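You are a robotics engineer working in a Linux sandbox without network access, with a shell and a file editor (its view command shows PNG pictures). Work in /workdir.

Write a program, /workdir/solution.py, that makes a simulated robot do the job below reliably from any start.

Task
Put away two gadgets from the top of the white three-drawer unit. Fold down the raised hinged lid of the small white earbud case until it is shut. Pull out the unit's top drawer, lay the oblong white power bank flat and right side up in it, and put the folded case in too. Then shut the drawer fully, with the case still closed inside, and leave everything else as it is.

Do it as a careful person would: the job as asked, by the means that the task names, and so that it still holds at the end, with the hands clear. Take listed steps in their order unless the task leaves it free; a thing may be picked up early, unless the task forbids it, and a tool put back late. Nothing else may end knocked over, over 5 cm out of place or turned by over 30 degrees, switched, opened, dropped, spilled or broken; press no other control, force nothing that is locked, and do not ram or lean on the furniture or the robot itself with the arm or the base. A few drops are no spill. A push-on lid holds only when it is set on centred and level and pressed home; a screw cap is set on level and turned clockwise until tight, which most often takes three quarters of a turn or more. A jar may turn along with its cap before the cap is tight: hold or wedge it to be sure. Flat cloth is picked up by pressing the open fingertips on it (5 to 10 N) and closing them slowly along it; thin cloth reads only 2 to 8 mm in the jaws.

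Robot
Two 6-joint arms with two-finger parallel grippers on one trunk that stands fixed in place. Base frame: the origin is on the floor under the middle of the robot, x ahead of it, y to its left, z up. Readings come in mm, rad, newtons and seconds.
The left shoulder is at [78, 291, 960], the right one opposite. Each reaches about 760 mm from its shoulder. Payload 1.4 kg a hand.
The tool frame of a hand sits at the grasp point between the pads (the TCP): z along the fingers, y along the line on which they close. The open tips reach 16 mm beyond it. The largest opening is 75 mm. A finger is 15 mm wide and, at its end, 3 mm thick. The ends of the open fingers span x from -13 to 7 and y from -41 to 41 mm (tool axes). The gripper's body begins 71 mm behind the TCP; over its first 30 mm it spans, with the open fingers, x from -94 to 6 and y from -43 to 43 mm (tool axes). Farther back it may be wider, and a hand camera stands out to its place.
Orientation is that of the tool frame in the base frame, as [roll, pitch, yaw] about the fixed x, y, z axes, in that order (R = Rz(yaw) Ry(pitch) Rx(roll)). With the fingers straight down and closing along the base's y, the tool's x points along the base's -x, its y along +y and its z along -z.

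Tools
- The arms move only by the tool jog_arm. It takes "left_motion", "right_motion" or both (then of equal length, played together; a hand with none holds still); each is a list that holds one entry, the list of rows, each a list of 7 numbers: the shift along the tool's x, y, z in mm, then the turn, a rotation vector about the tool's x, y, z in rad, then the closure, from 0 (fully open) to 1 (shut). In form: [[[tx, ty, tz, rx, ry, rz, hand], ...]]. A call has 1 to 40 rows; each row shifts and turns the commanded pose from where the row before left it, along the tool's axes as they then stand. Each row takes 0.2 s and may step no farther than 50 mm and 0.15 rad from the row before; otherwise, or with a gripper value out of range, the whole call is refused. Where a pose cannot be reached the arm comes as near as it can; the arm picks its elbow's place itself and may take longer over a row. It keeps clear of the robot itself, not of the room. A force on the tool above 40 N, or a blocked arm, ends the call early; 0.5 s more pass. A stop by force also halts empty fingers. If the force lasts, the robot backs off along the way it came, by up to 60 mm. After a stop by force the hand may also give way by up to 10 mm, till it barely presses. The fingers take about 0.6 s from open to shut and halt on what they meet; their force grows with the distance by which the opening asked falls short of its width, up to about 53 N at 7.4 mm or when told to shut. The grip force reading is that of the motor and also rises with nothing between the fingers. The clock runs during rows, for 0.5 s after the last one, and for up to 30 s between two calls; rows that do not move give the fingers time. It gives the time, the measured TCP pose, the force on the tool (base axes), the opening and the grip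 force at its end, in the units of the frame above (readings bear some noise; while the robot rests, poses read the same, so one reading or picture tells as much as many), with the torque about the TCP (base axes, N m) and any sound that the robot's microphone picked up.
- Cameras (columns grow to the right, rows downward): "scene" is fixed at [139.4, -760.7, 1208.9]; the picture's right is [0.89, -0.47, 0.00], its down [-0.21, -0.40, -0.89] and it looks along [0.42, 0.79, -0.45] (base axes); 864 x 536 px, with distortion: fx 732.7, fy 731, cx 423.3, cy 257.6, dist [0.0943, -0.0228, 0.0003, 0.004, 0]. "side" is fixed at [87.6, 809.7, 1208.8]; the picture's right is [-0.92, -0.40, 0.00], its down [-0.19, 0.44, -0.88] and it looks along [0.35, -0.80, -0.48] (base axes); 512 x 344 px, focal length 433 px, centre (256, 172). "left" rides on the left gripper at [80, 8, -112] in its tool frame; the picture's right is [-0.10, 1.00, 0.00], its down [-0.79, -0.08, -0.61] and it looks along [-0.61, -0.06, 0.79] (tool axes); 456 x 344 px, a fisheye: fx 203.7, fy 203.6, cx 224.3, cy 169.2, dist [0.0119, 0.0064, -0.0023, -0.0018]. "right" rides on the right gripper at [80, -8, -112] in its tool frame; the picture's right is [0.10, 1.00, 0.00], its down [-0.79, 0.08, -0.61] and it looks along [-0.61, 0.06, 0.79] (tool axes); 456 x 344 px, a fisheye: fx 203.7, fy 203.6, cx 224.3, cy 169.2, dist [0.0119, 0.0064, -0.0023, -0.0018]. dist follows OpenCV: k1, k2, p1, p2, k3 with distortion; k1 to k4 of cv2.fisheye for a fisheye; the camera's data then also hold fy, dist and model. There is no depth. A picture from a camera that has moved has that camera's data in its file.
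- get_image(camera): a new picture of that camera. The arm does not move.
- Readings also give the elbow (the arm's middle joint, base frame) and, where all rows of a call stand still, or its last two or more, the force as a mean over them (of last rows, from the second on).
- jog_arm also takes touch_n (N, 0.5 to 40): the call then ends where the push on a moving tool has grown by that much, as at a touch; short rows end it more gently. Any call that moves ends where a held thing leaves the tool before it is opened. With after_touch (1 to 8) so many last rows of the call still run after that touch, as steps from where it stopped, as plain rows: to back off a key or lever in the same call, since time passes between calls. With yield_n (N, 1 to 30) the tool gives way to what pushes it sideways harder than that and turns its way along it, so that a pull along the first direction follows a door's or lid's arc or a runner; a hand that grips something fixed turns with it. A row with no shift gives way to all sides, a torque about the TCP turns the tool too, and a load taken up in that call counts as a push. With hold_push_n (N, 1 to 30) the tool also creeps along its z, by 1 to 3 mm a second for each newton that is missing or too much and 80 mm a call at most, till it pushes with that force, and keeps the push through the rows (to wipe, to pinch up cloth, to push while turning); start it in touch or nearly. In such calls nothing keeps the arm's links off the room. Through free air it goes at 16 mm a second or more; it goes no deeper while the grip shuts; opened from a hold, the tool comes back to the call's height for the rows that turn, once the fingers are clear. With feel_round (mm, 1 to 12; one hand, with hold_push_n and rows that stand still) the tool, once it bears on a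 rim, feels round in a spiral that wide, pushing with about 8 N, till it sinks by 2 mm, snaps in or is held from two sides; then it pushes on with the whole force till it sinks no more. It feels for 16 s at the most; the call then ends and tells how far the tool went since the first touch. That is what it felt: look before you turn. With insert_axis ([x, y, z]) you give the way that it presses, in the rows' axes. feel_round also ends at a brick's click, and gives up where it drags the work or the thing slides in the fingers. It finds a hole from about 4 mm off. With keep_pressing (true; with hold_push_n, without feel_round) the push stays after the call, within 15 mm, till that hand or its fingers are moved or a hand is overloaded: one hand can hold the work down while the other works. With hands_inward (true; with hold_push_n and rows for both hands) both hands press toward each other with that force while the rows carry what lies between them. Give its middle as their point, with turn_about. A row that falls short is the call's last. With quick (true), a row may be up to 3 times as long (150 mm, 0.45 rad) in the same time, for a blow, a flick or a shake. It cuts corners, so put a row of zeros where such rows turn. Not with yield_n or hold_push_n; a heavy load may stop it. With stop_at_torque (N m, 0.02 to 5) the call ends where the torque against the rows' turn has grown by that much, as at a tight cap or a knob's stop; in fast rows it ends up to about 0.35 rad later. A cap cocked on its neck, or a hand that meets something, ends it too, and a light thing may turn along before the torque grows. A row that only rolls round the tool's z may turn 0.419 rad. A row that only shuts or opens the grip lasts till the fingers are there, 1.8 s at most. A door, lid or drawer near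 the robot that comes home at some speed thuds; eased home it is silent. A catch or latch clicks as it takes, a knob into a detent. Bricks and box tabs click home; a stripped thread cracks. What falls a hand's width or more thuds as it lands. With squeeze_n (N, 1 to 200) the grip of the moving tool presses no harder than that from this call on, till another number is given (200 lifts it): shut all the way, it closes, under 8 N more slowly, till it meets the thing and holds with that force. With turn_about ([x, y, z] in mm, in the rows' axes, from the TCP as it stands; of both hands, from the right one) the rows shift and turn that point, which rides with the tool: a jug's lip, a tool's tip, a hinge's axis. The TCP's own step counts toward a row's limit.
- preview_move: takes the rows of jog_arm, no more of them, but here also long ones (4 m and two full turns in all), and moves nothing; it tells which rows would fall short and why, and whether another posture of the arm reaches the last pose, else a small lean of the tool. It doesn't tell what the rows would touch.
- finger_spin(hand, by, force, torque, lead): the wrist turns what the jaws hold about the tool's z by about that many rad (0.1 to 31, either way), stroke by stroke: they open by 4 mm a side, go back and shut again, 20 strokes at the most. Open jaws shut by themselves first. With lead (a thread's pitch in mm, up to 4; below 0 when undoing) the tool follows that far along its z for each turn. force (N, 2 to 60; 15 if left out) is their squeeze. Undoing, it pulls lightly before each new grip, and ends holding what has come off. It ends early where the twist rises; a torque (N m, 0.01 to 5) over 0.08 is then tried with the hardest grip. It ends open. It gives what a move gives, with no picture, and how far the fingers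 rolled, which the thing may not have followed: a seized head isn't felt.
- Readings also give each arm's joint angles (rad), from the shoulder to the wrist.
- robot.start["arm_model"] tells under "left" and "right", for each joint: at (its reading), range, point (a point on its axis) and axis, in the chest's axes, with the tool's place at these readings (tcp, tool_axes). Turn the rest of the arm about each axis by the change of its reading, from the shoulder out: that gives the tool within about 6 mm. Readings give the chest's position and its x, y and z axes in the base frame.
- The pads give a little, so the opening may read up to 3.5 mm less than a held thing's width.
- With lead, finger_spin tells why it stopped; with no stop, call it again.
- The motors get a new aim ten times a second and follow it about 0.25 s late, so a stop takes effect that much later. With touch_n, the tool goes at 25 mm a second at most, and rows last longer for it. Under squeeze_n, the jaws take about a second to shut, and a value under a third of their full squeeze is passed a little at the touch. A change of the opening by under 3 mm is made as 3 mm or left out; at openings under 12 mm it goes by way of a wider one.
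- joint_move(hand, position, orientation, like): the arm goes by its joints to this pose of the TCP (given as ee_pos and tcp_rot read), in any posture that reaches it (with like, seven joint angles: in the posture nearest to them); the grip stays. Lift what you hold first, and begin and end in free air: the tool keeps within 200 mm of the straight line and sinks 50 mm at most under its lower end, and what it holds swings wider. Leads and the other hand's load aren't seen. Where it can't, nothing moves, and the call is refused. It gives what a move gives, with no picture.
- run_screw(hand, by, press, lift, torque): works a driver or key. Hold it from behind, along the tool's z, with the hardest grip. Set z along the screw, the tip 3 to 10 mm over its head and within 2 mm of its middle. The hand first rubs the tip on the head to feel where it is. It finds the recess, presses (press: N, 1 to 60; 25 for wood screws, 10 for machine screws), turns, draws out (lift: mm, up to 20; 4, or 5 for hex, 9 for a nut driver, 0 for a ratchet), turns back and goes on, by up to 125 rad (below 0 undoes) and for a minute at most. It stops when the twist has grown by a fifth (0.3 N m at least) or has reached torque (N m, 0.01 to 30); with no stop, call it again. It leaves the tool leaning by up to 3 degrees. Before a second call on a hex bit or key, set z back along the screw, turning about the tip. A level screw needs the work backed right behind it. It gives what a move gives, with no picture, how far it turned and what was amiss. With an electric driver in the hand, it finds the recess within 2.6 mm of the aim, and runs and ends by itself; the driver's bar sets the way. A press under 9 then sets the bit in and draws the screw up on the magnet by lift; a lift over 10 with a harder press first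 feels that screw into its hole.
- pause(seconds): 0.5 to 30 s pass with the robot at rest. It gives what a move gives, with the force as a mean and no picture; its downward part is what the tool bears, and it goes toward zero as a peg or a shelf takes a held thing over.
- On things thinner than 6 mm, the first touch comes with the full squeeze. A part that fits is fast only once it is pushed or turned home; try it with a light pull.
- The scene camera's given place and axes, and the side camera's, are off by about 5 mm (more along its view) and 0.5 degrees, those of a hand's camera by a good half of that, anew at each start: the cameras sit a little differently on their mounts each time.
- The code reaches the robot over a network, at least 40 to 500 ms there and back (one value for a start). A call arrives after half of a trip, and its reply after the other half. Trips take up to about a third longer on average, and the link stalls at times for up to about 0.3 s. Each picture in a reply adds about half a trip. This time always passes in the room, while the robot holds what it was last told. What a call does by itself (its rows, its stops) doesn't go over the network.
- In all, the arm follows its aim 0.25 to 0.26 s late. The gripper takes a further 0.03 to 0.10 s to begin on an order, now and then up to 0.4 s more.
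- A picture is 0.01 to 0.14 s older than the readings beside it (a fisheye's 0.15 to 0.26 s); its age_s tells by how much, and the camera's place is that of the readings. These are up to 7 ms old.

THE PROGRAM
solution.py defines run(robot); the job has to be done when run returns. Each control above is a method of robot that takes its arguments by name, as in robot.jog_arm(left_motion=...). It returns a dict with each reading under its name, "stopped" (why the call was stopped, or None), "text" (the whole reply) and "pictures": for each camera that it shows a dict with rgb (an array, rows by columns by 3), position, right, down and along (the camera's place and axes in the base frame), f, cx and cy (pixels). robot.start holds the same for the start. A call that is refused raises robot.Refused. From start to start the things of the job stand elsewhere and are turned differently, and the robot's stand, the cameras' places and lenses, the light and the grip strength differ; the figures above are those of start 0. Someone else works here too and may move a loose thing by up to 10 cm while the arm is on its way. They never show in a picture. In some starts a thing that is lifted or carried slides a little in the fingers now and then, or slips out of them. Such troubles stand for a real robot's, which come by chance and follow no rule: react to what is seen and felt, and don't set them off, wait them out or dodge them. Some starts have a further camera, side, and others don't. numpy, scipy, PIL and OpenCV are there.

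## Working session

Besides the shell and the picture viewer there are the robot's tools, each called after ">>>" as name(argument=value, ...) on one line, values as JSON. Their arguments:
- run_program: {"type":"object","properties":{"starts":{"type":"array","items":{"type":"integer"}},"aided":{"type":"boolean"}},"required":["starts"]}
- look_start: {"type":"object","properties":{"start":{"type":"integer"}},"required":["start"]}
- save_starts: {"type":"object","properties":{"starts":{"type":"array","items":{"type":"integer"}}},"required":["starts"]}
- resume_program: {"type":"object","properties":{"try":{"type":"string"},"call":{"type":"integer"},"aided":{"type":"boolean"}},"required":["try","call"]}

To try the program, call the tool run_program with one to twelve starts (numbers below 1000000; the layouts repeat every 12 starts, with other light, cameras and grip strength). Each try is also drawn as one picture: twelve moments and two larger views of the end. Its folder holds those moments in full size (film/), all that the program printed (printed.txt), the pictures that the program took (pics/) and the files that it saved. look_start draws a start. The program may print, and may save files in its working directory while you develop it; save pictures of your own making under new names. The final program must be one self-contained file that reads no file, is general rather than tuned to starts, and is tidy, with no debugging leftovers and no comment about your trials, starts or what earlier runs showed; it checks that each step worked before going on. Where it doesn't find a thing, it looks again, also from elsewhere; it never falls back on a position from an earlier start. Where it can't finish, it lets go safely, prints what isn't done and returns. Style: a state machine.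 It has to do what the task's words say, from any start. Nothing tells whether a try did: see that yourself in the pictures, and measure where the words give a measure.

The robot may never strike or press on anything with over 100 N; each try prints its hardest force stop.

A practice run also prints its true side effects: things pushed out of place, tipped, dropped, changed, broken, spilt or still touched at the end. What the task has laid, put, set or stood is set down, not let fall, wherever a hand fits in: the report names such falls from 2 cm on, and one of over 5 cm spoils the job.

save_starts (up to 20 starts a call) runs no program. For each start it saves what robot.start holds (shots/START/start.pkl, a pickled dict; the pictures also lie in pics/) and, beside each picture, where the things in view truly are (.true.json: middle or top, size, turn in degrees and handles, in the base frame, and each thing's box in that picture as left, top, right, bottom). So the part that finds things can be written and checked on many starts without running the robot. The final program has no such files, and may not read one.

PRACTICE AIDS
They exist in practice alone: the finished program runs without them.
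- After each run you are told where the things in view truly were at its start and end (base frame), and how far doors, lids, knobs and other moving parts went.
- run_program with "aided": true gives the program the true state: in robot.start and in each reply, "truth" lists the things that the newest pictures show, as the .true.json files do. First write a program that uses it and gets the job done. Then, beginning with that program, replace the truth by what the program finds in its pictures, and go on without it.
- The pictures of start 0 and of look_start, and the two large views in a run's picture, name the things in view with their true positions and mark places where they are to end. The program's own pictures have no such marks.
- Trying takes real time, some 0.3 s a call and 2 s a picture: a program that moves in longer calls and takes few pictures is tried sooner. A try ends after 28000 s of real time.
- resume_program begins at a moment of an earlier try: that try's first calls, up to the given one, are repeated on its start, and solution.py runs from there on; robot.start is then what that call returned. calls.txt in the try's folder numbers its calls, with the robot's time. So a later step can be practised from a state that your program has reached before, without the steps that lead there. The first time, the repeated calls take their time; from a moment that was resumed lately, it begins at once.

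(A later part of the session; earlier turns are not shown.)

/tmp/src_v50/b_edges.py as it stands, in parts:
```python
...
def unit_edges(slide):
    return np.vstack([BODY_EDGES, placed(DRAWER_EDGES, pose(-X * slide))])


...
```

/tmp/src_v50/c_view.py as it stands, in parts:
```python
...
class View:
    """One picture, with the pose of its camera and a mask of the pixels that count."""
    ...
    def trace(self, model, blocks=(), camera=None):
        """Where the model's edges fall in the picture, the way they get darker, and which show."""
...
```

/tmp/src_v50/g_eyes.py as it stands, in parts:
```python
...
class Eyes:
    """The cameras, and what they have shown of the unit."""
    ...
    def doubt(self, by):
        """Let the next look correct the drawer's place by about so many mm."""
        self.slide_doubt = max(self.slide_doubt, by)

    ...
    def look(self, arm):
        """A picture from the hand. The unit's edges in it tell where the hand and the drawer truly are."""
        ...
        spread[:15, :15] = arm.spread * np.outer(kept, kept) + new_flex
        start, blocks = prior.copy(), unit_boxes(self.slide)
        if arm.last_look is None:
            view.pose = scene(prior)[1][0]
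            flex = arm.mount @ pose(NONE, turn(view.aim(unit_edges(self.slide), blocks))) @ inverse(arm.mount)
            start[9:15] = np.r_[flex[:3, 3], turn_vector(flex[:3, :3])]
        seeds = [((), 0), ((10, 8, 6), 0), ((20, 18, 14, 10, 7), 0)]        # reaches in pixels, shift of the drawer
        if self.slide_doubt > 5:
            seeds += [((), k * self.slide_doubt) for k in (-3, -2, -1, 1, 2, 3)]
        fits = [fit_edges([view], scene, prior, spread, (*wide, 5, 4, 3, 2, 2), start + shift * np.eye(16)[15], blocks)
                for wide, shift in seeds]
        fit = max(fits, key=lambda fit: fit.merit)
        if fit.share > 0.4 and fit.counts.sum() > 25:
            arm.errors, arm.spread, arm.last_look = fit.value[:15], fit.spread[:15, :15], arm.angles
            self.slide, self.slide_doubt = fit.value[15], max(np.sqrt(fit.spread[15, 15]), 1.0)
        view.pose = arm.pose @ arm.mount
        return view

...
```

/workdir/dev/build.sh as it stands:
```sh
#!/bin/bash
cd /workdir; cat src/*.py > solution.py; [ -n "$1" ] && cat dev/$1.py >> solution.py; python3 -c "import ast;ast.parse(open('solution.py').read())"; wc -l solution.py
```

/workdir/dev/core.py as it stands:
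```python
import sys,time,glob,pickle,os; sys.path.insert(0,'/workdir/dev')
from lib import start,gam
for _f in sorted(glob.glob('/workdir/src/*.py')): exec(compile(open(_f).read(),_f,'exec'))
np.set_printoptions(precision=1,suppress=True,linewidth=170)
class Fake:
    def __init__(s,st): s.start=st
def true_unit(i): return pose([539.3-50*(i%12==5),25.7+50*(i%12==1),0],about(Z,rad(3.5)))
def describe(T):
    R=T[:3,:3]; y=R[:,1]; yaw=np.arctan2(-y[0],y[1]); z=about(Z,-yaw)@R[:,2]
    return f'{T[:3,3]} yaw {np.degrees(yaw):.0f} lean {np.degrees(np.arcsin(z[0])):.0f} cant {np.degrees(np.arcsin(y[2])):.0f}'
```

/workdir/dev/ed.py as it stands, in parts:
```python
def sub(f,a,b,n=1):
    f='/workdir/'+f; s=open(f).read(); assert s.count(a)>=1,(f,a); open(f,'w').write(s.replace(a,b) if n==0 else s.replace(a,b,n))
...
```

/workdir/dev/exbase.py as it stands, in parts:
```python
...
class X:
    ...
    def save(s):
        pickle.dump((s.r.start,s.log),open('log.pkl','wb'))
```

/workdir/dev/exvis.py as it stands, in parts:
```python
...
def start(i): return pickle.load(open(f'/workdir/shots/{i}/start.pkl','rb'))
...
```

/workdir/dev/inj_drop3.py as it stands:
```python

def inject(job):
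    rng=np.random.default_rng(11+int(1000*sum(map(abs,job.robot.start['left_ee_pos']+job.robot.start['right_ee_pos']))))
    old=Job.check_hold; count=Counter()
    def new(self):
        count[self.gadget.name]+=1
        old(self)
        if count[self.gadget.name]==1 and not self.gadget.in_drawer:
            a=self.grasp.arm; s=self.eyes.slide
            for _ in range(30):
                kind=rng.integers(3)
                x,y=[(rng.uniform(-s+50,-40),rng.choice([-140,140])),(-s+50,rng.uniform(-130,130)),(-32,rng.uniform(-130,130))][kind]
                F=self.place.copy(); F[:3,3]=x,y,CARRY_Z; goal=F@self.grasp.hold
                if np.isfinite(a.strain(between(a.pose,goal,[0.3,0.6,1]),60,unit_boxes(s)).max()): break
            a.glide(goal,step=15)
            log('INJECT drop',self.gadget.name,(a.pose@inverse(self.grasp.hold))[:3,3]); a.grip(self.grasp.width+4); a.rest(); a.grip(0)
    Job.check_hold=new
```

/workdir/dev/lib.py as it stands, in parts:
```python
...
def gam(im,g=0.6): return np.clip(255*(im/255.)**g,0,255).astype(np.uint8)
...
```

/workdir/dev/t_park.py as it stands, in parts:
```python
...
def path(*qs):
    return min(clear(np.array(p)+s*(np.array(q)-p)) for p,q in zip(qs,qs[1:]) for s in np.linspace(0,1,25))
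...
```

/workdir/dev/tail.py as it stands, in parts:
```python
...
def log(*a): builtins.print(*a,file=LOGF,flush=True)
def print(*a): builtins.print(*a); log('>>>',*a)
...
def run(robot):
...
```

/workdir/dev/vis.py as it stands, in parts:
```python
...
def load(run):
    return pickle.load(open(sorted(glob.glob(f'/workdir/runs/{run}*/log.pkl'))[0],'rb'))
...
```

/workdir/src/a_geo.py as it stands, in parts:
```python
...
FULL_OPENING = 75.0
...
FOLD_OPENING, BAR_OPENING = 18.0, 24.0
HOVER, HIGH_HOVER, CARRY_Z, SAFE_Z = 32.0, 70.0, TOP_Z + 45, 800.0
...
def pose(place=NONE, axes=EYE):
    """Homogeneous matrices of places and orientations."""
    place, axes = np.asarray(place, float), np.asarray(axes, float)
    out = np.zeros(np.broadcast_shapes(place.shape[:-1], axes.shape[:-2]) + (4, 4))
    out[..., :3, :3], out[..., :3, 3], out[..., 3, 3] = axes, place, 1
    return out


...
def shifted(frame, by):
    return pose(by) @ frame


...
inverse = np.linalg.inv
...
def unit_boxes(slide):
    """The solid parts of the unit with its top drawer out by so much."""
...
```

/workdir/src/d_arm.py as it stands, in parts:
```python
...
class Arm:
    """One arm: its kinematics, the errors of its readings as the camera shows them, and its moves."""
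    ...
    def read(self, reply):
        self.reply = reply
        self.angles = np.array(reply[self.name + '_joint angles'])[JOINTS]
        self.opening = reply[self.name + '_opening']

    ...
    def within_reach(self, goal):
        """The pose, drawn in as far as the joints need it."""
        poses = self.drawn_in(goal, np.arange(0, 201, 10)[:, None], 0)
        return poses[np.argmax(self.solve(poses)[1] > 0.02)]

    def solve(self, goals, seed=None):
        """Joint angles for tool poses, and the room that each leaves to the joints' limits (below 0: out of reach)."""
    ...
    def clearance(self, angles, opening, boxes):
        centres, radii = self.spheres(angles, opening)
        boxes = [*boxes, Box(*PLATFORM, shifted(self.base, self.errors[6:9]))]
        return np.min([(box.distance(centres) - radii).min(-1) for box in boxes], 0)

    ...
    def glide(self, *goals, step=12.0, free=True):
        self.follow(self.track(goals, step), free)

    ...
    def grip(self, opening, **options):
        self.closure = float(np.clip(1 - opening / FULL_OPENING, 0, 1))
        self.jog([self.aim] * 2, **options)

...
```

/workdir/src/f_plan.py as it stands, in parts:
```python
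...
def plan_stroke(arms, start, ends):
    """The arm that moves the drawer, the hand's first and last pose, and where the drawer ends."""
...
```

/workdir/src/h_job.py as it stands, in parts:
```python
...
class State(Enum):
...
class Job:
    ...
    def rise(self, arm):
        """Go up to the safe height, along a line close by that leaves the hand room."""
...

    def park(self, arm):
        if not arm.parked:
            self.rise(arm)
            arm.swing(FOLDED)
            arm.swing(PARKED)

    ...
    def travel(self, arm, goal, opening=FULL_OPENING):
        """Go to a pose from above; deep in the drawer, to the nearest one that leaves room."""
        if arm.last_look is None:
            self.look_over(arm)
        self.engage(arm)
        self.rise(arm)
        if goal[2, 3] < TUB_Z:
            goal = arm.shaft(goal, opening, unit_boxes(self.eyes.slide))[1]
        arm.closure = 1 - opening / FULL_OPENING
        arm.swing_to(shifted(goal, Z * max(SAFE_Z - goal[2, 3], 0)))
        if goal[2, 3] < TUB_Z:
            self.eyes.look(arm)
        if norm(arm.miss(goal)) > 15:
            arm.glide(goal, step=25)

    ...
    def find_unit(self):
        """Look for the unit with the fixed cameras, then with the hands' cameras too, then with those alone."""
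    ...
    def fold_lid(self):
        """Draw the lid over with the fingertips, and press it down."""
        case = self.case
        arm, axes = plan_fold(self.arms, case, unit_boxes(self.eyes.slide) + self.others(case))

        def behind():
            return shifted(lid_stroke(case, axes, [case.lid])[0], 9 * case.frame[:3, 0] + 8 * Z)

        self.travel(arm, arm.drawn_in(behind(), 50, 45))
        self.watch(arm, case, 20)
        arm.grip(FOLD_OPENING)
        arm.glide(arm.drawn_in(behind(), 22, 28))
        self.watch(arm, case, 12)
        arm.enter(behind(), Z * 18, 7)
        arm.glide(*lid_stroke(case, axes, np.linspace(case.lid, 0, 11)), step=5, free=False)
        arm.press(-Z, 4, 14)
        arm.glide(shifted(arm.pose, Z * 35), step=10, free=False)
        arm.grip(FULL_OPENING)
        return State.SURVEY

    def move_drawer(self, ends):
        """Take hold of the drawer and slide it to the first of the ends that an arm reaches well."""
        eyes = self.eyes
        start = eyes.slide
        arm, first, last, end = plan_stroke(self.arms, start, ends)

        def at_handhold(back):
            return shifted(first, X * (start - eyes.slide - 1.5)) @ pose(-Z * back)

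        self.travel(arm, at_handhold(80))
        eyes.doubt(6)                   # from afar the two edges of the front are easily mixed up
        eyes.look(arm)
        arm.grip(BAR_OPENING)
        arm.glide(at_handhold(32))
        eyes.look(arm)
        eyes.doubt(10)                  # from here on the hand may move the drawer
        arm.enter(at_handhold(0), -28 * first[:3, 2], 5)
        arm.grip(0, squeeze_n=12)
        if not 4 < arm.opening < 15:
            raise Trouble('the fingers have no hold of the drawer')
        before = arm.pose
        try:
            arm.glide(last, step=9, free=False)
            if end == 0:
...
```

```bash
cd /workdir && cat > dev/t_replay82.py <<'E'
exec(open('/workdir/dev/core.py').read())
from PIL import Image
import json
d='runs/051_start82/pics/'
def pic(n):
    p=json.load(open(d+n+'.json')); p['rgb']=np.asarray(Image.open(d+n+'.png').convert('RGB')); return p
st=start(82); st['pictures']={c:pic('000_'+c) for c in ('left','right','scene','side')}
r=Fake(st); arms={n:Arm(r,n) for n in('left','right')}; e=Eyes(r,list(arms.values()))
Arm.rest=lambda s:None
raw={n:Arm(r,n) for n in arms}
e.find_unit({n:View(st['pictures'][n]) for n in('scene','side')})
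F=[]; old=fit_edges
def fit_edges(*a,**k):
    f=old(*a,**k); F.append(f); return f
seq=[('006_right',75),('012_right',75),('017_right',18),('029_right',75),('040_left',75),('045_left',75,6),('050_left',24),('066_left',75,'open'),('071_left',75),('077_left',75),('082_left',63),('088_left',35),('091_left',35),('095_left',35),('108_left',75),('119_right',75),('123_right',75),('129_right',60),('132_right',60),('136_right',60),('148_right',75),('154_right',75,6),('159_right',24),('174_right',75,10),('178_right',75,6),('183_right',24),('193_right',75,10),('201_left',75,6),('205_left',24)]
tiles=[]
for n,op,*x in seq:
    a=arms[n[4:]]; p=pic(n); q=raw[a.name]
    a.angles=q.solve((View(p).pose@inverse(q.given_mount))[None])[0][0]; a.opening=op; a.closure=1-op/75
    if x==['open']: e.slide=210; e.slide_doubt=8
    elif x: e.doubt(x[0])
    r.get_image=lambda camera:dict(pictures={camera:p}); del F[:]; b=a.pose; s0=e.slide_doubt
    v=e.look(a); fs=[f for f in F if len(f.value)==16]; f=max(fs,key=lambda f:f.merit)
    print(n,f'share {f.share:.2f} n {f.counts.sum():.0f}',a.pose[:3,3]-b[:3,3],f'slide {e.slide:.1f} doubt {s0:.1f}->{e.slide_doubt:.1f}',describe(a.pose),*([[(round(g.value[15]),round(g.merit)) for g in fs]] if x else []))
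    if n[:3] in ('154','159','174','178'):
        im=cv2.resize(gam(p['rgb']),None,fx=2,fy=2,interpolation=cv2.INTER_CUBIC)
        px,_,sh=v.trace(unit_edges(e.slide),unit_boxes(e.slide))
        for u in px[sh]: cv2.circle(im,tuple(np.int32(2*u+0.5)),1,(255,0,0),-1)
        tiles.append(im)
Image.fromarray(np.vstack([np.hstack(tiles[k:k+2]) for k in range(0,len(tiles),2)])).save('/tmp/ov.png')
E
python3 dev/t_replay82.py
```

```text
006_right share 0.83 n 239 [-2.6  2.4  3.9] slide 11.3 doubt 6.0->1.0 [-129.5  -46.6  864.3] yaw 16 lean 16 cant 1
012_right share 0.73 n 48 [-1.1 -0.8 -1.4] slide 11.3 doubt 1.0->1.0 [ 39.9 -90.2 820. ] yaw -5 lean 50 cant -1
017_right share 0.68 n 67 [-2.  -2.1  0.7] slide 11.3 doubt 1.0->1.0 [ 73.8 -80.  806.1] yaw -5 lean 50 cant -0
029_right share 0.86 n 224 [ 1.7 -0.9 -1.5] slide 11.3 doubt 1.0->1.0 [-129.3  -50.9  857.7] yaw 14 lean 13 cant -0
040_left share 0.92 n 214 [ 3.6 -1.4 -1.6] slide 11.0 doubt 1.0->1.0 [-128.2   47.8  859.9] yaw -15 lean 11 cant 3
045_left share 0.76 n 139 [0.8 2.5 1.3] slide 12.2 doubt 6.0->1.0 [-75.4  10.  663.5] yaw -90 lean 0 cant 20 [(12, 104), (12, 104), (12, 104), (-6, 62), (-1, 66), (7, 69), (12, 103), (18, 70), (26, 61)]
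050_left share 0.81 n 135 [-0.4 -1.2  0.7] slide 12.0 doubt 1.0->1.0 [-61.    7.  617.1] yaw -90 lean 0 cant 20
066_left share 0.96 n 68 [ 1.2  0.9 -2.3] slide 207.0 doubt 8.0->1.6 [-264.8   10.6  637.2] yaw -90 lean -6 cant 18 [(207, 63), (207, 64), (207, 63), (187, 29), (195, 29), (202, 36), (220, 36), (225, 27), (229, 26)]
071_left share 0.86 n 98 [-2.4 -1.3  1.8] slide 204.9 doubt 1.6->1.0 [-133.7   50.8  860.8] yaw -15 lean 12 cant 0
077_left share 0.82 n 80 [-1.4 -1.9  1.7] slide 205.2 doubt 1.0->1.0 [ 40.   64.2 801.6] yaw -78 lean 40 cant 0
082_left share 0.77 n 65 [0.5 0.2 0.4] slide 205.3 doubt 1.0->1.0 [ 58.5  52.5 747. ] yaw -81 lean 40 cant -0
088_left share 0.74 n 71 [-0.3  0.1 -1.4] slide 205.5 doubt 1.0->1.0 [ 59.2  48.9 755.6] yaw -81 lean 40 cant -1
091_left share 0.47 n 44 [ 2.3  1.  -3. ] slide 205.7 doubt 1.0->1.0 [-94.9 -89.1 750. ] yaw -75 lean 38 cant -1
095_left share 0.00 n 1 [0. 0. 0.] slide 205.7 doubt 1.0->1.0 [-96.7 -91.4 500.1] yaw -75 lean 39 cant -0
108_left share 0.95 n 102 [ 0.2 -3.   2.1] slide 205.0 doubt 1.0->1.0 [-134.6   50.1  859.4] yaw -15 lean 12 cant -0
119_right share 0.81 n 89 [-3.6  0.1  0.4] slide 205.0 doubt 1.0->1.0 [ 16.  -79.7 790.2] yaw -3 lean 40 cant 0
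123_right share 0.77 n 79 [-0.5 -0.1  0.2] slide 205.0 doubt 1.0->1.0 [ 43.  -69.9 752. ] yaw -4 lean 40 cant -0
129_right share 0.81 n 81 [-0.2 -0.9 -0.7] slide 205.0 doubt 1.0->1.0 [ 40.4 -71.9 750.5] yaw -4 lean 39 cant -0
132_right share 0.62 n 48 [ 0.6  0.5 -0.4] slide 205.0 doubt 1.0->1.0 [-92.5  16.1 756.2] yaw 75 lean 39 cant 0
136_right share 0.00 n 7 [0. 0. 0.] slide 205.0 doubt 1.0->1.0 [-90.7  14.1 504.8] yaw 75 lean 40 cant 0
148_right share 0.83 n 110 [ 0.4  0.5 -0.4] slide 205.0 doubt 1.0->1.0 [-128.8  -47.7  859.8] yaw 15 lean 13 cant 0
154_right share 0.95 n 90 [ 3.1  1.1 -1.4] slide 207.0 doubt 6.0->1.5 [-256.3    0.4  657.9] yaw 90 lean 10 cant -16 [(207, 84), (207, 82), (207, 82), (188, 37), (194, 39), (196, 42), (207, 81), (215, 39), (219, 44)]
159_right share 0.67 n 81 [-2.7 -0.1  3.6] slide 204.4 doubt 1.5->1.2 [-225.2    4.3  662.5] yaw 89 lean 6 cant -24
174_right share 0.58 n 93 [ 0.2  1.6 -1.8] slide 195.3 doubt 10.0->1.3 [-132.9  -48.2  854.7] yaw 15 lean 11 cant 0 [(203, 51), (200, 51), (195, 51), (171, 46), (185, 51), (195, 53), (211, 48), (221, 49), (232, 45)]
178_right share 0.59 n 78 [ 1.6 -2.  -0.5] slide 192.0 doubt 6.0->1.5 [-258.1   15.4  657. ] yaw 90 lean -6 cant -20 [(192, 44), (192, 42), (192, 43), (179, 37), (184, 37), (192, 43), (202, 39), (204, 39), (211, 36)]
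183_right share 0.45 n 63 [-0.2  0.4  0.3] slide 191.6 doubt 1.5->1.2 [-241.    12.2  613.5] yaw 90 lean -5 cant -20
193_right share 0.72 n 100 [0.  0.8 1. ] slide 163.3 doubt 10.0->1.0 [-130.8  -50.1  860.5] yaw 15 lean 12 cant -0 [(193, 62), (193, 63), (194, 63), (163, 67), (169, 60), (185, 65), (199, 66), (209, 59), (219, 55)]
201_left share 0.77 n 61 [ 1.1  0.1 -0.6] slide 141.1 doubt 6.0->1.3 [-227.1    7.8  658.4] yaw -90 lean -0 cant 20 [(164, 33), (165, 32), (165, 31), (141, 40), (155, 29), (155, 29), (168, 33), (172, 29), (179, 26)]
205_left share 0.90 n 72 [ 0.1 -0.  -0.2] slide 140.8 doubt 1.3->1.0 [-188.9    8.8  615.5] yaw -90 lean -0 cant 21
```

View /tmp/ov.png

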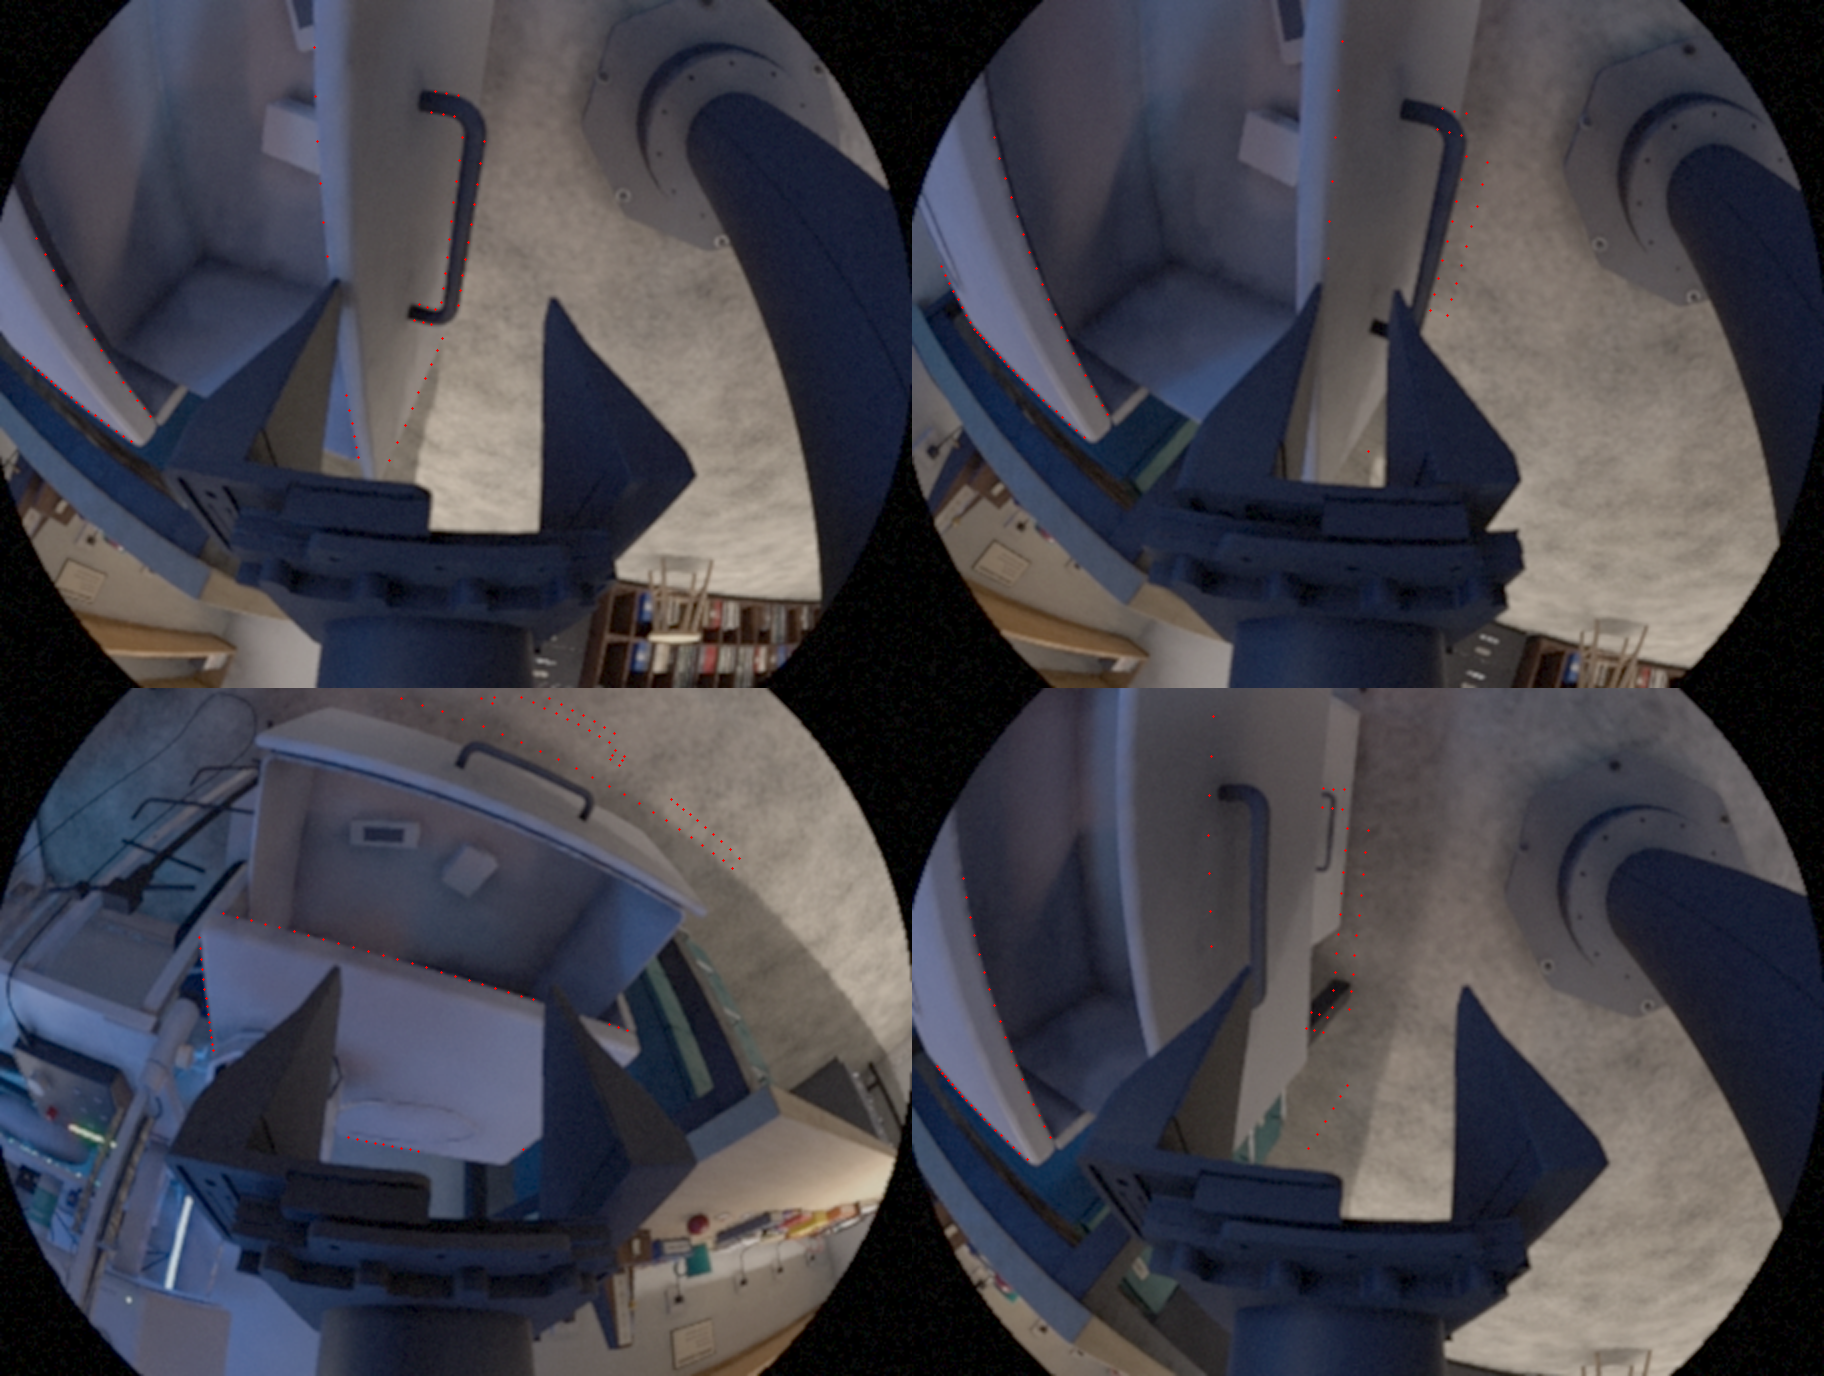

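```bash
cd /workdir && cat > dev/t_replay82b.py <<'E'
s=open('/workdir/dev/t_replay82.py').read()
s=s.replace("for n,op,*x in seq:","for n,op,*x in seq[:23]:").replace("    print(n,f'share","    if n[:3]=='148':\n        arm,first,last,end=plan_stroke(list(arms.values()),e.slide,[0,120]); print('PLAN',arm.name,describe(first),describe(last),end)\n        for b in (80,32,0): print(b,describe(first@pose(-Z*b)),arm.solve((first@pose(-Z*b))[None])[0].round(2).tolist(),arm.solve((first@pose(-Z*b))[None])[1],arm.clearance(arm.solve((first@pose(-Z*b))[None])[0],24,[]))\n        g=first@pose(-Z*80); print('goal z',g[2,3]); u=arm.within_reach(shifted(g,Z*(SAFE_Z-g[2,3]))); print(describe(u),arm.solve(u[None])[0].round(2).tolist(),arm.clearance(arm.solve(u[None])[0],24,[])); print(arm.limits.round(2).tolist())\n    if n[:3]>='148': print(a.angles.round(2).tolist(),a.clearance(a.angles,op,[]))\n    if n[:3]>='148': print(n,f'share")
exec(s[:s.index('Image.fromarray(np.vstack')])
E
python3 dev/t_replay82b.py
```

```text
PLAN right [-240.6   10.   584.6] yaw 90 lean 10 cant -15 [-35.6  10.  584.6] yaw 90 lean 20 cant -20 0
80 [-261.    -3.9  660.7] yaw 90 lean 10 cant -15 [[1.04, 0.95, 1.93, 0.03, 1.7, -0.6]] [1.1] [22.6]
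32 [-248.8    4.4  615. ] yaw 90 lean 10 cant -15 [[1.02, 1.13, 1.79, -0.01, 1.7, -0.61]] [0.9] [33.2]
0 [-240.6   10.   584.6] yaw 90 lean 10 cant -15 [[1.01, 1.25, 1.68, -0.02, 1.69, -0.62]] [0.8] [39.4]
goal z 660.7000994051358
[-261.    -3.9  800. ] yaw 90 lean 10 cant -15 [[1.04, 0.53, 1.94, 0.44, 1.7, -0.6]] [46.7]
[[-2.58, 3.02], [-1.54, 2.06], [0.03, 3.05], [-1.54, 1.54], [0.03, 3.11], [-2.06, 2.06]]
[0.63, 0.75, 1.26, 0.98, 1.65, 0.34] 144.42891743955562Traceback (most recent call last):
  File "/workdir/dev/t_replay82b.py", line 3, in <module>
    exec(s[:s.index('Image.fromarray(np.vstack')])
    ~~~~^^^^^^^^^^^^^^^^^^^^^^^^^^^^^^^^^^^^^^^^^^
  File "<string>", line 29, in <module>
TypeError: 'int' object is not subscriptable
```

```bash
cd /workdir && sed -i 's/for b in (80,32,0): print(b,describe(first@pose(-Z\*b)),arm.solve((first@pose(-Z\*b))\[None\])\[0\].round(2).tolist(),arm.solve((first@pose(-Z\*b))\[None\])\[1\],arm.clearance(arm.solve((first@pose(-Z\*b))\[None\])\[0\],24,\[\]))/pass/' dev/t_replay82b.py && python3 dev/t_replay82b.py; python3 - <<'E'
import pickle,glob
import numpy as np
# right-arm strokes in earlier logged runs
import subprocess
print(subprocess.run("grep -H 'plan right.*584.6\|plan right.*649' runs/*/log.txt | cut -c1-170 | tail -20; grep -l 'no hold of the drawer' runs/*/printed.txt",shell=True,capture_output=True,text=True).stdout)
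E
```

```text
PLAN right [-240.6   10.   584.6] yaw 90 lean 10 cant -15 [-35.6  10.  584.6] yaw 90 lean 20 cant -20 0
goal z 660.7000994051358
[-261.    -3.9  800. ] yaw 90 lean 10 cant -15 [[1.04, 0.53, 1.94, 0.44, 1.7, -0.6]] [46.7]
[[-2.58, 3.02], [-1.54, 2.06], [0.03, 3.05], [-1.54, 1.54], [0.03, 3.11], [-2.06, 2.06]]
[0.63, 0.75, 1.26, 0.98, 1.65, 0.34] 144.42891743955562
148_right share 0.83 n 110 [ 0.4  0.5 -0.4] slide 205.0 doubt 1.0->1.0 [-128.8  -47.7  859.8] yaw 15 lean 13 cant 0
[1.04, 0.96, 1.92, 0.03, 1.71, -0.6] 23.24874203865437
154_right share 0.95 n 90 [ 3.1  1.1 -1.4] slide 207.0 doubt 6.0->1.5 [-256.3    0.4  657.9] yaw 90 lean 10 cant -16 [(207, 84), (207, 82), (207, 82), (188, 37), (194, 39), (196, 42), (207, 81), (215, 39), (219, 44)]
[1.04, 1.03, 1.81, 0.05, 1.87, -0.61] 31.160438677008187
159_right share 0.67 n 81 [-2.7 -0.1  3.6] slide 204.4 doubt 1.5->1.2 [-225.2    4.3  662.5] yaw 89 lean 6 cant -24
runs/009_start10/log.txt:  plan right [-47.7  10.  584.6] yaw 90 lean 10 cant -25 -> [-255.6   10.   584.6] yaw 90 lean 0 cant -15 220
runs/009_start10/log.txt:  plan right [-246.3   10.   584.6] yaw 90 lean 5 cant -15 -> [-35.6  10.  584.6] yaw 90 lean 15 cant -25 0
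runs/010_start22/log.txt:  plan right [-248.4   10.   584.6] yaw 90 lean 5 cant -15 -> [-35.6  10.  584.6] yaw 90 lean 15 cant -25 0
runs/017_start34/log.txt:  plan right [-248.3   10.   584.6] yaw 90 lean 5 cant -15 -> [-35.6  10.  584.6] yaw 90 lean 15 cant -25 0
runs/019_start30/log.txt:  plan right [-255.5   10.   584.6] yaw 90 lean 0 cant -15 -> [-35.6  10.  584.6] yaw 90 lean 10 cant -25 0
runs/021_start38/log.txt:  plan right [-48.   10.  584.6] yaw 90 lean 15 cant -20 -> [-245.6   10.   584.6] yaw 90 lean 5 cant -15 210
runs/021_start46/log.txt:  plan right [-47.8  10.  584.6] yaw 90 lean 10 cant -25 -> [-255.6   10.   584.6] yaw 90 lean 0 cant -15 220
runs/021_start46/log.txt:  plan right [-246.    10.   584.6] yaw 90 lean 5 cant -15 -> [-35.6  10.  584.6] yaw 90 lean 15 cant -25 0
runs/021_start49/log.txt:  plan right [-47.5  10.  584.6] yaw 90 lean 20 cant -25 -> [-245.6   10.   584.6] yaw 90 lean 5 cant -15 210
runs/024_start10/log.txt:  plan right [-47.6  10.  584.6] yaw 90 lean 10 cant -25 -> [-255.6   10.   584.6] yaw 90 lean 0 cant -15 220
runs/024_start10/log.txt:  plan right [-246.9   10.   584.6] yaw 90 lean 5 cant -15 -> [-35.6  10.  584.6] yaw 90 lean 15 cant -25 0
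runs/025_start53/log.txt:  plan right [-47.8  10.  584.6] yaw 90 lean 0 cant -20 -> [-185.6   10.   584.6] yaw 90 lean -5 cant -15 150
runs/033_start11/log.txt:  plan right [-248.8   10.   584.6] yaw 90 lean -5 cant -15 -> [-35.6  10.  584.6] yaw 90 lean 10 cant -25 0
runs/044_start10/log.txt:  plan right [-47.5  10.  584.6] yaw 90 lean 10 cant -25 -> [-255.6   10.   584.6] yaw 90 lean 0 cant -15 220
runs/044_start8/log.txt:  plan right [-48.   10.  584.6] yaw 90 lean 10 cant -20 -> [-245.6   10.   584.6] yaw 90 lean 0 cant -15 210
runs/048_start2/log.txt:  plan right [-47.6  10.  584.6] yaw 90 lean 10 cant -25 -> [-255.6   10.   584.6] yaw 90 lean 0 cant -15 220
runs/051_start82/printed.txt
<stdin>:5: SyntaxWarning: invalid escape sequence '\|'
```

```bash
cd /workdir && python3 - <<'E'
import sys; sys.path.insert(0,'dev')
from ed import *
sub('src/h_job.py','''        self.travel(arm, at_handhold(80))
''','''        self.travel(arm, at_handhold(80), BAR_OPENING)
''')
sub('src/h_job.py','''        eyes.look(arm)
        arm.grip(BAR_OPENING)
        arm.glide(at_handhold(32))''','''        eyes.look(arm)
        arm.glide(at_handhold(32))''')
sub('src/h_job.py','eyes.doubt(10)                  #','eyes.doubt(30)                  #')
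sub('src/h_job.py','''step=10, free=False)
        arm.grip(FULL_OPENING)
        eyes.look(arm)
        return State.SURVEY''','''step=10, free=False)
        eyes.look(arm)
        self.leave(arm)
        return State.SURVEY''')
s=open('src/h_job.py').read()
print(s.count('''        self.rise(arm)
        arm.grip(FULL_OPENING)
'''))
sub('src/h_job.py','''        self.rise(arm)
        arm.grip(FULL_OPENING)
''','''        self.leave(arm)
''',0)
sub('src/h_job.py','''    def park(self, arm):''','''    def leave(self, arm):
        """Rise, and open the fingers where they have room."""
        self.rise(arm)
        arm.grip(FULL_OPENING)

    def park(self, arm):''')
sub('src/g_eyes.py','''            seeds += [((), k * self.slide_doubt) for k in (-3, -2, -1, 1, 2, 3)]
''','''            step = min(self.slide_doubt, 10)
            seeds += [((), k * step * way) for k in range(1, int(3.1 * self.slide_doubt / step) + 1) for way in (-1, 1)]
''')
E
sed -i 's/(.174_right.,75,10)/("174_right",75,30)/' dev/t_replay82.py; python3 dev/t_replay82.py | tail -7 | cut -c1-330; sed -n '/def move_drawer/,/def drawer_moved/p' src/h_job.py
```

```text
3
159_right share 0.67 n 81 [-2.7 -0.1  3.6] slide 204.4 doubt 1.5->1.2 [-225.2    4.3  662.5] yaw 89 lean 6 cant -24
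174_right share 0.94 n 113 [ 0.2  1.5 -1.4] slide 138.5 doubt 30.0->1.0 [-132.9  -48.3  855. ] yaw 15 lean 11 cant 0 [(203, 51), (200, 50), (194, 51), (195, 53), (211, 49), (185, 53), (221, 49), (171, 50), (233, 48), (164, 49), (241, 48), (159, 47), (247, 48), (138, 103), (263, 46), (138, 104), (269, 45), (130, 74), (280, 45), (
178_right share 0.91 n 117 [ 3.7 -0.8 -1.9] slide 138.7 doubt 6.0->1.0 [-256.    16.6  655.9] yaw 90 lean -5 cant -20 [(139, 104), (139, 101), (139, 101), (139, 101), (139, 103), (123, 66), (145, 75), (121, 66), (153, 63)]
183_right share 0.91 n 103 [-0.4  0.9 -0.6] slide 138.6 doubt 1.0->1.0 [-239.    14.   611.5] yaw 90 lean -5 cant -20
193_right share 0.96 n 141 [-1.1  0.5  2.7] slide 138.3 doubt 10.0->1.0 [-130.5  -50.8  860.8] yaw 15 lean 12 cant -0 [(138, 135), (138, 135), (138, 134), (130, 89), (138, 135), (120, 60), (161, 65), (113, 61), (165, 62)]
201_left share 0.73 n 99 [ 2.5  0.3 -0.8] slide 139.9 doubt 6.0->1.2 [-225.7    7.9  658.2] yaw -90 lean -0 cant 20 [(140, 72), (140, 71), (140, 71), (135, 39), (140, 72), (124, 27), (146, 36), (120, 27), (153, 29)]
205_left share 0.90 n 72 [-0.3 -0.1 -0. ] slide 139.8 doubt 1.2->1.0 [-187.9    8.7  615.5] yaw -90 lean -0 cant 21
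    def move_drawer(self, ends):
        """Take hold of the drawer and slide it to the first of the ends that an arm reaches well."""
        eyes = self.eyes
        start = eyes.slide
        arm, first, last, end = plan_stroke(self.arms, start, ends)

        def at_handhold(back):
            return shifted(first, X * (start - eyes.slide - 1.5)) @ pose(-Z * back)

        self.travel(arm, at_handhold(80), BAR_OPENING)
        eyes.doubt(6)                   # from afar the two edges of the front are easily mixed up
        eyes.look(arm)
        arm.glide(at_handhold(32))
        eyes.look(arm)
        eyes.doubt(30)                  # from here on the hand may move the drawer
        arm.enter(at_handhold(0), -28 * first[:3, 2], 5)
        arm.grip(0, squeeze_n=12)
        if not 4 < arm.opening < 15:
            raise Trouble('the fingers have no hold of the drawer')
        before = arm.pose
        try:
            arm.glide(last, step=9, free=False)
            if end == 0:
                arm.press(X, 9, 60)
            elif end > start:
                arm.press(-X, 12, arm.miss(last)[0] - 4)
        finally:
            self.drawer_moved(before[0, 3] - arm.pose[0, 3])
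        arm.relax()
        arm.grip(BAR_OPENING)
        arm.glide(arm.pose @ pose(-Z * 60), step=10, free=False)
        eyes.look(arm)
        self.leave(arm)
        return State.SURVEY

    def drawer_moved(self, by):
```

```bash
cd /workdir && python3 - <<'E'
s=open('dev/inj_drop3.py').read()
s=s.replace("if count[self.gadget.name]==1 and not self.gadget.in_drawer:","if count[self.gadget.name]==1 and not self.gadget.in_drawer and self.gadget is self.bank:")
s=s.replace("kind=rng.integers(3)","kind=rng.choice([0,1,1])").replace("(-s+50,rng.uniform(-130,130))","(-s+42,rng.uniform(-110,110))").replace("rng.choice([-140,140])","rng.choice([-150,150])")
open('dev/inj_drop4.py','w').write(s)
E
cat dev/tail.py dev/inj_drop4.py > dev/tmp_tail.py; dev/build.sh tmp_tail
```

```text
1715 solution.py
```

>>> run_program(starts=[4,6,9,10], aided=true)

```text
start 4: the program ran to its end; ended at 354 s after 182 calls; force stops 0; side effects: none; picture: runs/055_start4/film.png
truly, at the start (base frame, mm): earbud case lid middle [619.0, -40.0, 741.0], turned to 100.0 degrees (shut 0.0, open 100.0); white unit top drawer middle [625.0, 31.0, 531.0], slid to 12.0 (shut 0.0, open 240.0); white power bank middle [600.0, 80.0, 707.0], turned -90.0 degrees; earbud case middle [590.0, -40.0, 709.0], turned -90.0 degrees; microphone cable middle [362.0, -268.0, 1264.0]; microphone arm lower link middle [671.0, -211.0, 990.0], turned to -0.0 degrees (shut -10.0, open 25.0); microphone arm swivel middle [665.0, -209.0, 788.0], turned to 0.0 degrees (shut -50.0, open 35.0)
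truly, at the end (base frame, mm): earbud case lid middle [656.0, 70.0, 485.0], turned to -0.0 degrees (shut 0.0, open 100.0); white unit top drawer middle [637.0, 32.0, 531.0], slid to -0.0 (shut 0.0, open 240.0); white power bank middle [670.0, -43.0, 471.0], turned -57.0 degrees; white unit top drawer top [700.0, 36.0, 464.0], turned -87.0 degrees; earbud case middle [656.0, 70.0, 473.0], turned -11.0 degrees; microphone cable middle [362.0, -268.0, 1264.0]; microphone arm swivel middle [665.0, -209.0, 788.0], turned to 0.0 degrees (shut -50.0, open 35.0); microphone arm lower link middle [671.0, -211.0, 990.0], turned to -0.0 degrees (shut -10.0, open 25.0); headphone plug middle [734.0, -426.0, 765.0], turned -88.0 degrees
truly, parts that move: earbud case lid turns from 0 (shut) to 100 (open) degrees: 100 at the start, -0 to 100 on the way, -0 at the end; white unit top drawer slides from 0 (shut) to 240 (open) mm: 12 at the start, -0 to 203.3 on the way, -0 at the end; microphone arm lower link turns from -10 (shut) to 25 (open) degrees: -0 at the start, -0 to -0 on the way, -0 at the end; microphone arm swivel turns from -50 (shut) to 35 (open) degrees: 0 at the start, 0 to 0 on the way, 0 at the end; audio interface monitor knob turns from 0 (shut) to 270 (open) degrees: 180 at the start, 180 to 180 on the way, 180 at the end; audio interface gain knob turns from 0 (shut) to 270 (open) degrees: 0 at the start, 0 to 0 on the way, 0 at the end; white unit middle drawer slides from 0 (shut) to 240 (open) mm: 0 at the start, 0 to 0 on the way, 0 at the end; white unit bottom drawer slides from 0 (shut) to 240 (open) mm: 0 at the start, 0 to 0 on the way, 0 at the end
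LAY: the power bank has slipped out of the fingers

start 6: the program ran to its end; ended at 667 s after 295 calls; force stops 0; side effects: none; picture: runs/055_start6/film.png
truly, at the start (base frame, mm): earbud case lid middle [619.0, -40.0, 741.0], turned to 100.0 degrees (shut 0.0, open 100.0); white unit top drawer middle [625.0, 31.0, 531.0], slid to 12.0 (shut 0.0, open 240.0); white power bank middle [600.0, 80.0, 707.0], turned -90.0 degrees; white unit top drawer top [688.0, 35.0, 464.0], turned -87.0 degrees; earbud case middle [590.0, -40.0, 709.0], turned -90.0 degrees; microphone arm lower link middle [671.0, -211.0, 990.0], turned to -0.0 degrees (shut -10.0, open 25.0); microphone arm swivel middle [665.0, -209.0, 788.0], turned to 0.0 degrees (shut -50.0, open 35.0); white gaming headset middle [735.0, -99.0, 783.0], turned -90.0 degrees; microphone cable to the interface middle [772.0, -243.0, 758.0]
truly, at the end (base frame, mm): earbud case lid middle [685.0, 50.0, 485.0], turned to -0.0 degrees (shut 0.0, open 100.0); white unit top drawer middle [637.0, 32.0, 531.0], slid to -0.0 (shut 0.0, open 240.0); white power bank middle [623.0, 129.0, 471.0], turned -85.0 degrees; white unit top drawer top [700.0, 36.0, 464.0], turned -87.0 degrees; earbud case middle [685.0, 50.0, 473.0], turned -11.0 degrees; microphone arm lower link middle [671.0, -211.0, 990.0], turned to -0.0 degrees (shut -10.0, open 25.0); microphone arm swivel middle [665.0, -209.0, 788.0], turned to 0.0 degrees (shut -50.0, open 35.0); headphone plug middle [734.0, -426.0, 765.0], turned -88.0 degrees
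truly, parts that move: earbud case lid turns from 0 (shut) to 100 (open) degrees: 100 at the start, -0 to 100 on the way, -0 at the end; white unit top drawer slides from 0 (shut) to 240 (open) mm: 12 at the start, -0 to 230.1 on the way, -0 at the end; microphone arm lower link turns from -10 (shut) to 25 (open) degrees: -0 at the start, -0 to -0 on the way, -0 at the end; microphone arm swivel turns from -50 (shut) to 35 (open) degrees: 0 at the start, 0 to 0 on the way, 0 at the end; audio interface mute key slides from 0 (shut) to 2 (open) mm: -0 at the start, -0 to -0 on the way, -0 at the end; audio interface monitor knob turns from 0 (shut) to 270 (open) degrees: 180 at the start, 180 to 180 on the way, 180 at the end; audio interface gain knob turns from 0 (shut) to 270 (open) degrees: 0 at the start, 0 to 0 on the way, 0 at the end; white unit middle drawer slides from 0 (shut) to 240 (open) mm: 0 at the start, 0 to 0 on the way, 0 at the end
LAY: the power bank has slipped out of the fingers
PICK: the left hand does not get to its place
LAY: the left arm was stopped: stopped in row 7 (left hand): the held thing left the tool; the commanded pose is now the measured one

start 9: the program ran to its end; ended at 808 s after 367 calls; force stops 5, the hardest at 51 N; side effects: none; picture: runs/055_start9/film.png
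truly, at the start (base frame, mm): earbud case lid middle [619.0, -40.0, 741.0], turned to 100.0 degrees (shut 0.0, open 100.0); white unit top drawer middle [625.0, 31.0, 531.0], slid to 12.0 (shut 0.0, open 240.0); white power bank middle [600.0, 80.0, 707.0], turned -90.0 degrees; white unit top drawer top [688.0, 35.0, 464.0], turned -87.0 degrees; earbud case middle [590.0, -40.0, 709.0], turned -90.0 degrees; microphone cable middle [362.0, -268.0, 1264.0]; microphone arm lower link middle [671.0, -211.0, 990.0], turned to -0.0 degrees (shut -10.0, open 25.0); microphone arm swivel middle [665.0, -209.0, 788.0], turned to 0.0 degrees (shut -50.0, open 35.0)
truly, at the end (base frame, mm): earbud case lid middle [668.0, 16.0, 485.0], turned to -0.0 degrees (shut 0.0, open 100.0); white unit top drawer middle [637.0, 32.0, 531.0], slid to -0.0 (shut 0.0, open 240.0); white power bank middle [622.0, 130.0, 471.0], turned -85.0 degrees; white unit top drawer top [700.0, 36.0, 464.0], turned -87.0 degrees; earbud case middle [668.0, 16.0, 473.0], turned -27.0 degrees; microphone arm swivel middle [665.0, -209.0, 788.0], turned to 0.0 degrees (shut -50.0, open 35.0); microphone arm lower link middle [671.0, -211.0, 990.0], turned to -0.0 degrees (shut -10.0, open 25.0); microphone cable middle [362.0, -268.0, 1264.0]; headphone plug middle [734.0, -426.0, 765.0], turned -88.0 degrees
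truly, parts that move: earbud case lid turns from 0 (shut) to 100 (open) degrees: 100 at the start, -0 to 100 on the way, -0 at the end; white unit top drawer slides from 0 (shut) to 240 (open) mm: 12 at the start, -0 to 230.4 on the way, -0 at the end; microphone arm lower link turns from -10 (shut) to 25 (open) degrees: -0 at the start, -0 to -0 on the way, -0 at the end; microphone arm swivel turns from -50 (shut) to 35 (open) degrees: 0 at the start, 0 to 0 on the way, 0 at the end; audio interface dim key slides from 0 (shut) to 2 (open) mm: -0 at the start, -0 to -0 on the way, -0 at the end; audio interface low cut key slides from 0 (shut) to 2 (open) mm: -0 at the start, -0 to -0 on the way, -0 at the end; audio interface mute key slides from 0 (shut) to 2 (open) mm: -0 at the start, -0 to -0 on the way, -0 at the end; audio interface phantom key slides from 0 (shut) to 2 (open) mm: -0 at the start, -0 to -0 on the way, -0 at the end
LAY: the power bank has slipped out of the fingers
PICK: the right arm was stopped: stopped in row 12 (right hand): the force on the tool passed its limit at 47 N (the readings are from after the stop); the commanded pose is now the measured one
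PICK: the right arm was stopped: stopped in row 12 (right hand): the force on the tool passed its limit at 46 N (the readings are from after the stop); the commanded pose is now the measured one
PICK: the right arm was stopped: stopped in row 12 (right hand): the force on the tool passed its limit at 42 N (the readings are from after the stop); the commanded pose is now the measured one
PICK: the right hand does not get to its place
PICK: the right arm was stopped: stopped in row 11 (right hand): the force on the tool passed its limit at 46 N (the readings are from after the stop); the commanded pose is now the measured one
PICK: the right arm was stopped: stopped in row 11 (right hand): the force on the tool passed its limit at 51 N (the readings are from after the stop); the commanded pose is now the measured one
DRAW_NEAR: the power bank is not where it was

start 10: the program ran to its end; ended at 406 s after 213 calls; force stops 0; side effects: none; picture: runs/055_start10/film.png
truly, at the start (base frame, mm): earbud case lid middle [619.0, -40.0, 741.0], turned to 100.0 degrees (shut 0.0, open 100.0); white unit top drawer middle [625.0, 31.0, 531.0], slid to 12.0 (shut 0.0, open 240.0); white power bank middle [600.0, 80.0, 707.0], turned -90.0 degrees; white unit top drawer top [688.0, 35.0, 464.0], turned -87.0 degrees; earbud case middle [590.0, -40.0, 709.0], turned -90.0 degrees; microphone cable middle [362.0, -268.0, 1264.0]; microphone arm lower link middle [671.0, -211.0, 990.0], turned to -0.0 degrees (shut -10.0, open 25.0); microphone arm swivel middle [665.0, -209.0, 788.0], turned to 0.0 degrees (shut -50.0, open 35.0)
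truly, at the end (base frame, mm): earbud case lid middle [648.0, 73.0, 485.0], turned to -0.0 degrees (shut 0.0, open 100.0); white unit top drawer middle [636.0, 32.0, 531.0], slid to 1.6 (shut 0.0, open 240.0); white power bank middle [661.0, -25.0, 471.0], turned -73.0 degrees; earbud case middle [648.0, 73.0, 473.0], turned -11.0 degrees; microphone cable middle [362.0, -268.0, 1264.0]; microphone arm lower link middle [671.0, -211.0, 990.0], turned to -0.0 degrees (shut -10.0, open 25.0); microphone arm swivel middle [665.0, -209.0, 788.0], turned to 0.0 degrees (shut -50.0, open 35.0); headphone plug middle [734.0, -426.0, 765.0], turned -88.0 degrees
truly, parts that move: earbud case lid turns from 0 (shut) to 100 (open) degrees: 100 at the start, -0 to 100 on the way, -0 at the end; white unit top drawer slides from 0 (shut) to 240 (open) mm: 12 at the start, -0 to 211.4 on the way, 1.6 at the end; microphone arm lower link turns from -10 (shut) to 25 (open) degrees: -0 at the start, -0 to -0 on the way, -0 at the end; microphone arm swivel turns from -50 (shut) to 35 (open) degrees: 0 at the start, 0 to 0 on the way, 0 at the end; audio interface dim key slides from 0 (shut) to 2 (open) mm: -0 at the start, -0 to -0 on the way, -0 at the end; audio interface low cut key slides from 0 (shut) to 2 (open) mm: -0 at the start, -0 to -0 on the way, -0 at the end; audio interface mute key slides from 0 (shut) to 2 (open) mm: -0 at the start, -0 to -0 on the way, -0 at the end; audio interface phantom key slides from 0 (shut) to 2 (open) mm: -0 at the start, -0 to -0 on the way, -0 at the end
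PICK: the power bank is not where it was
LAY: the power bank has slipped out of the fingers
```

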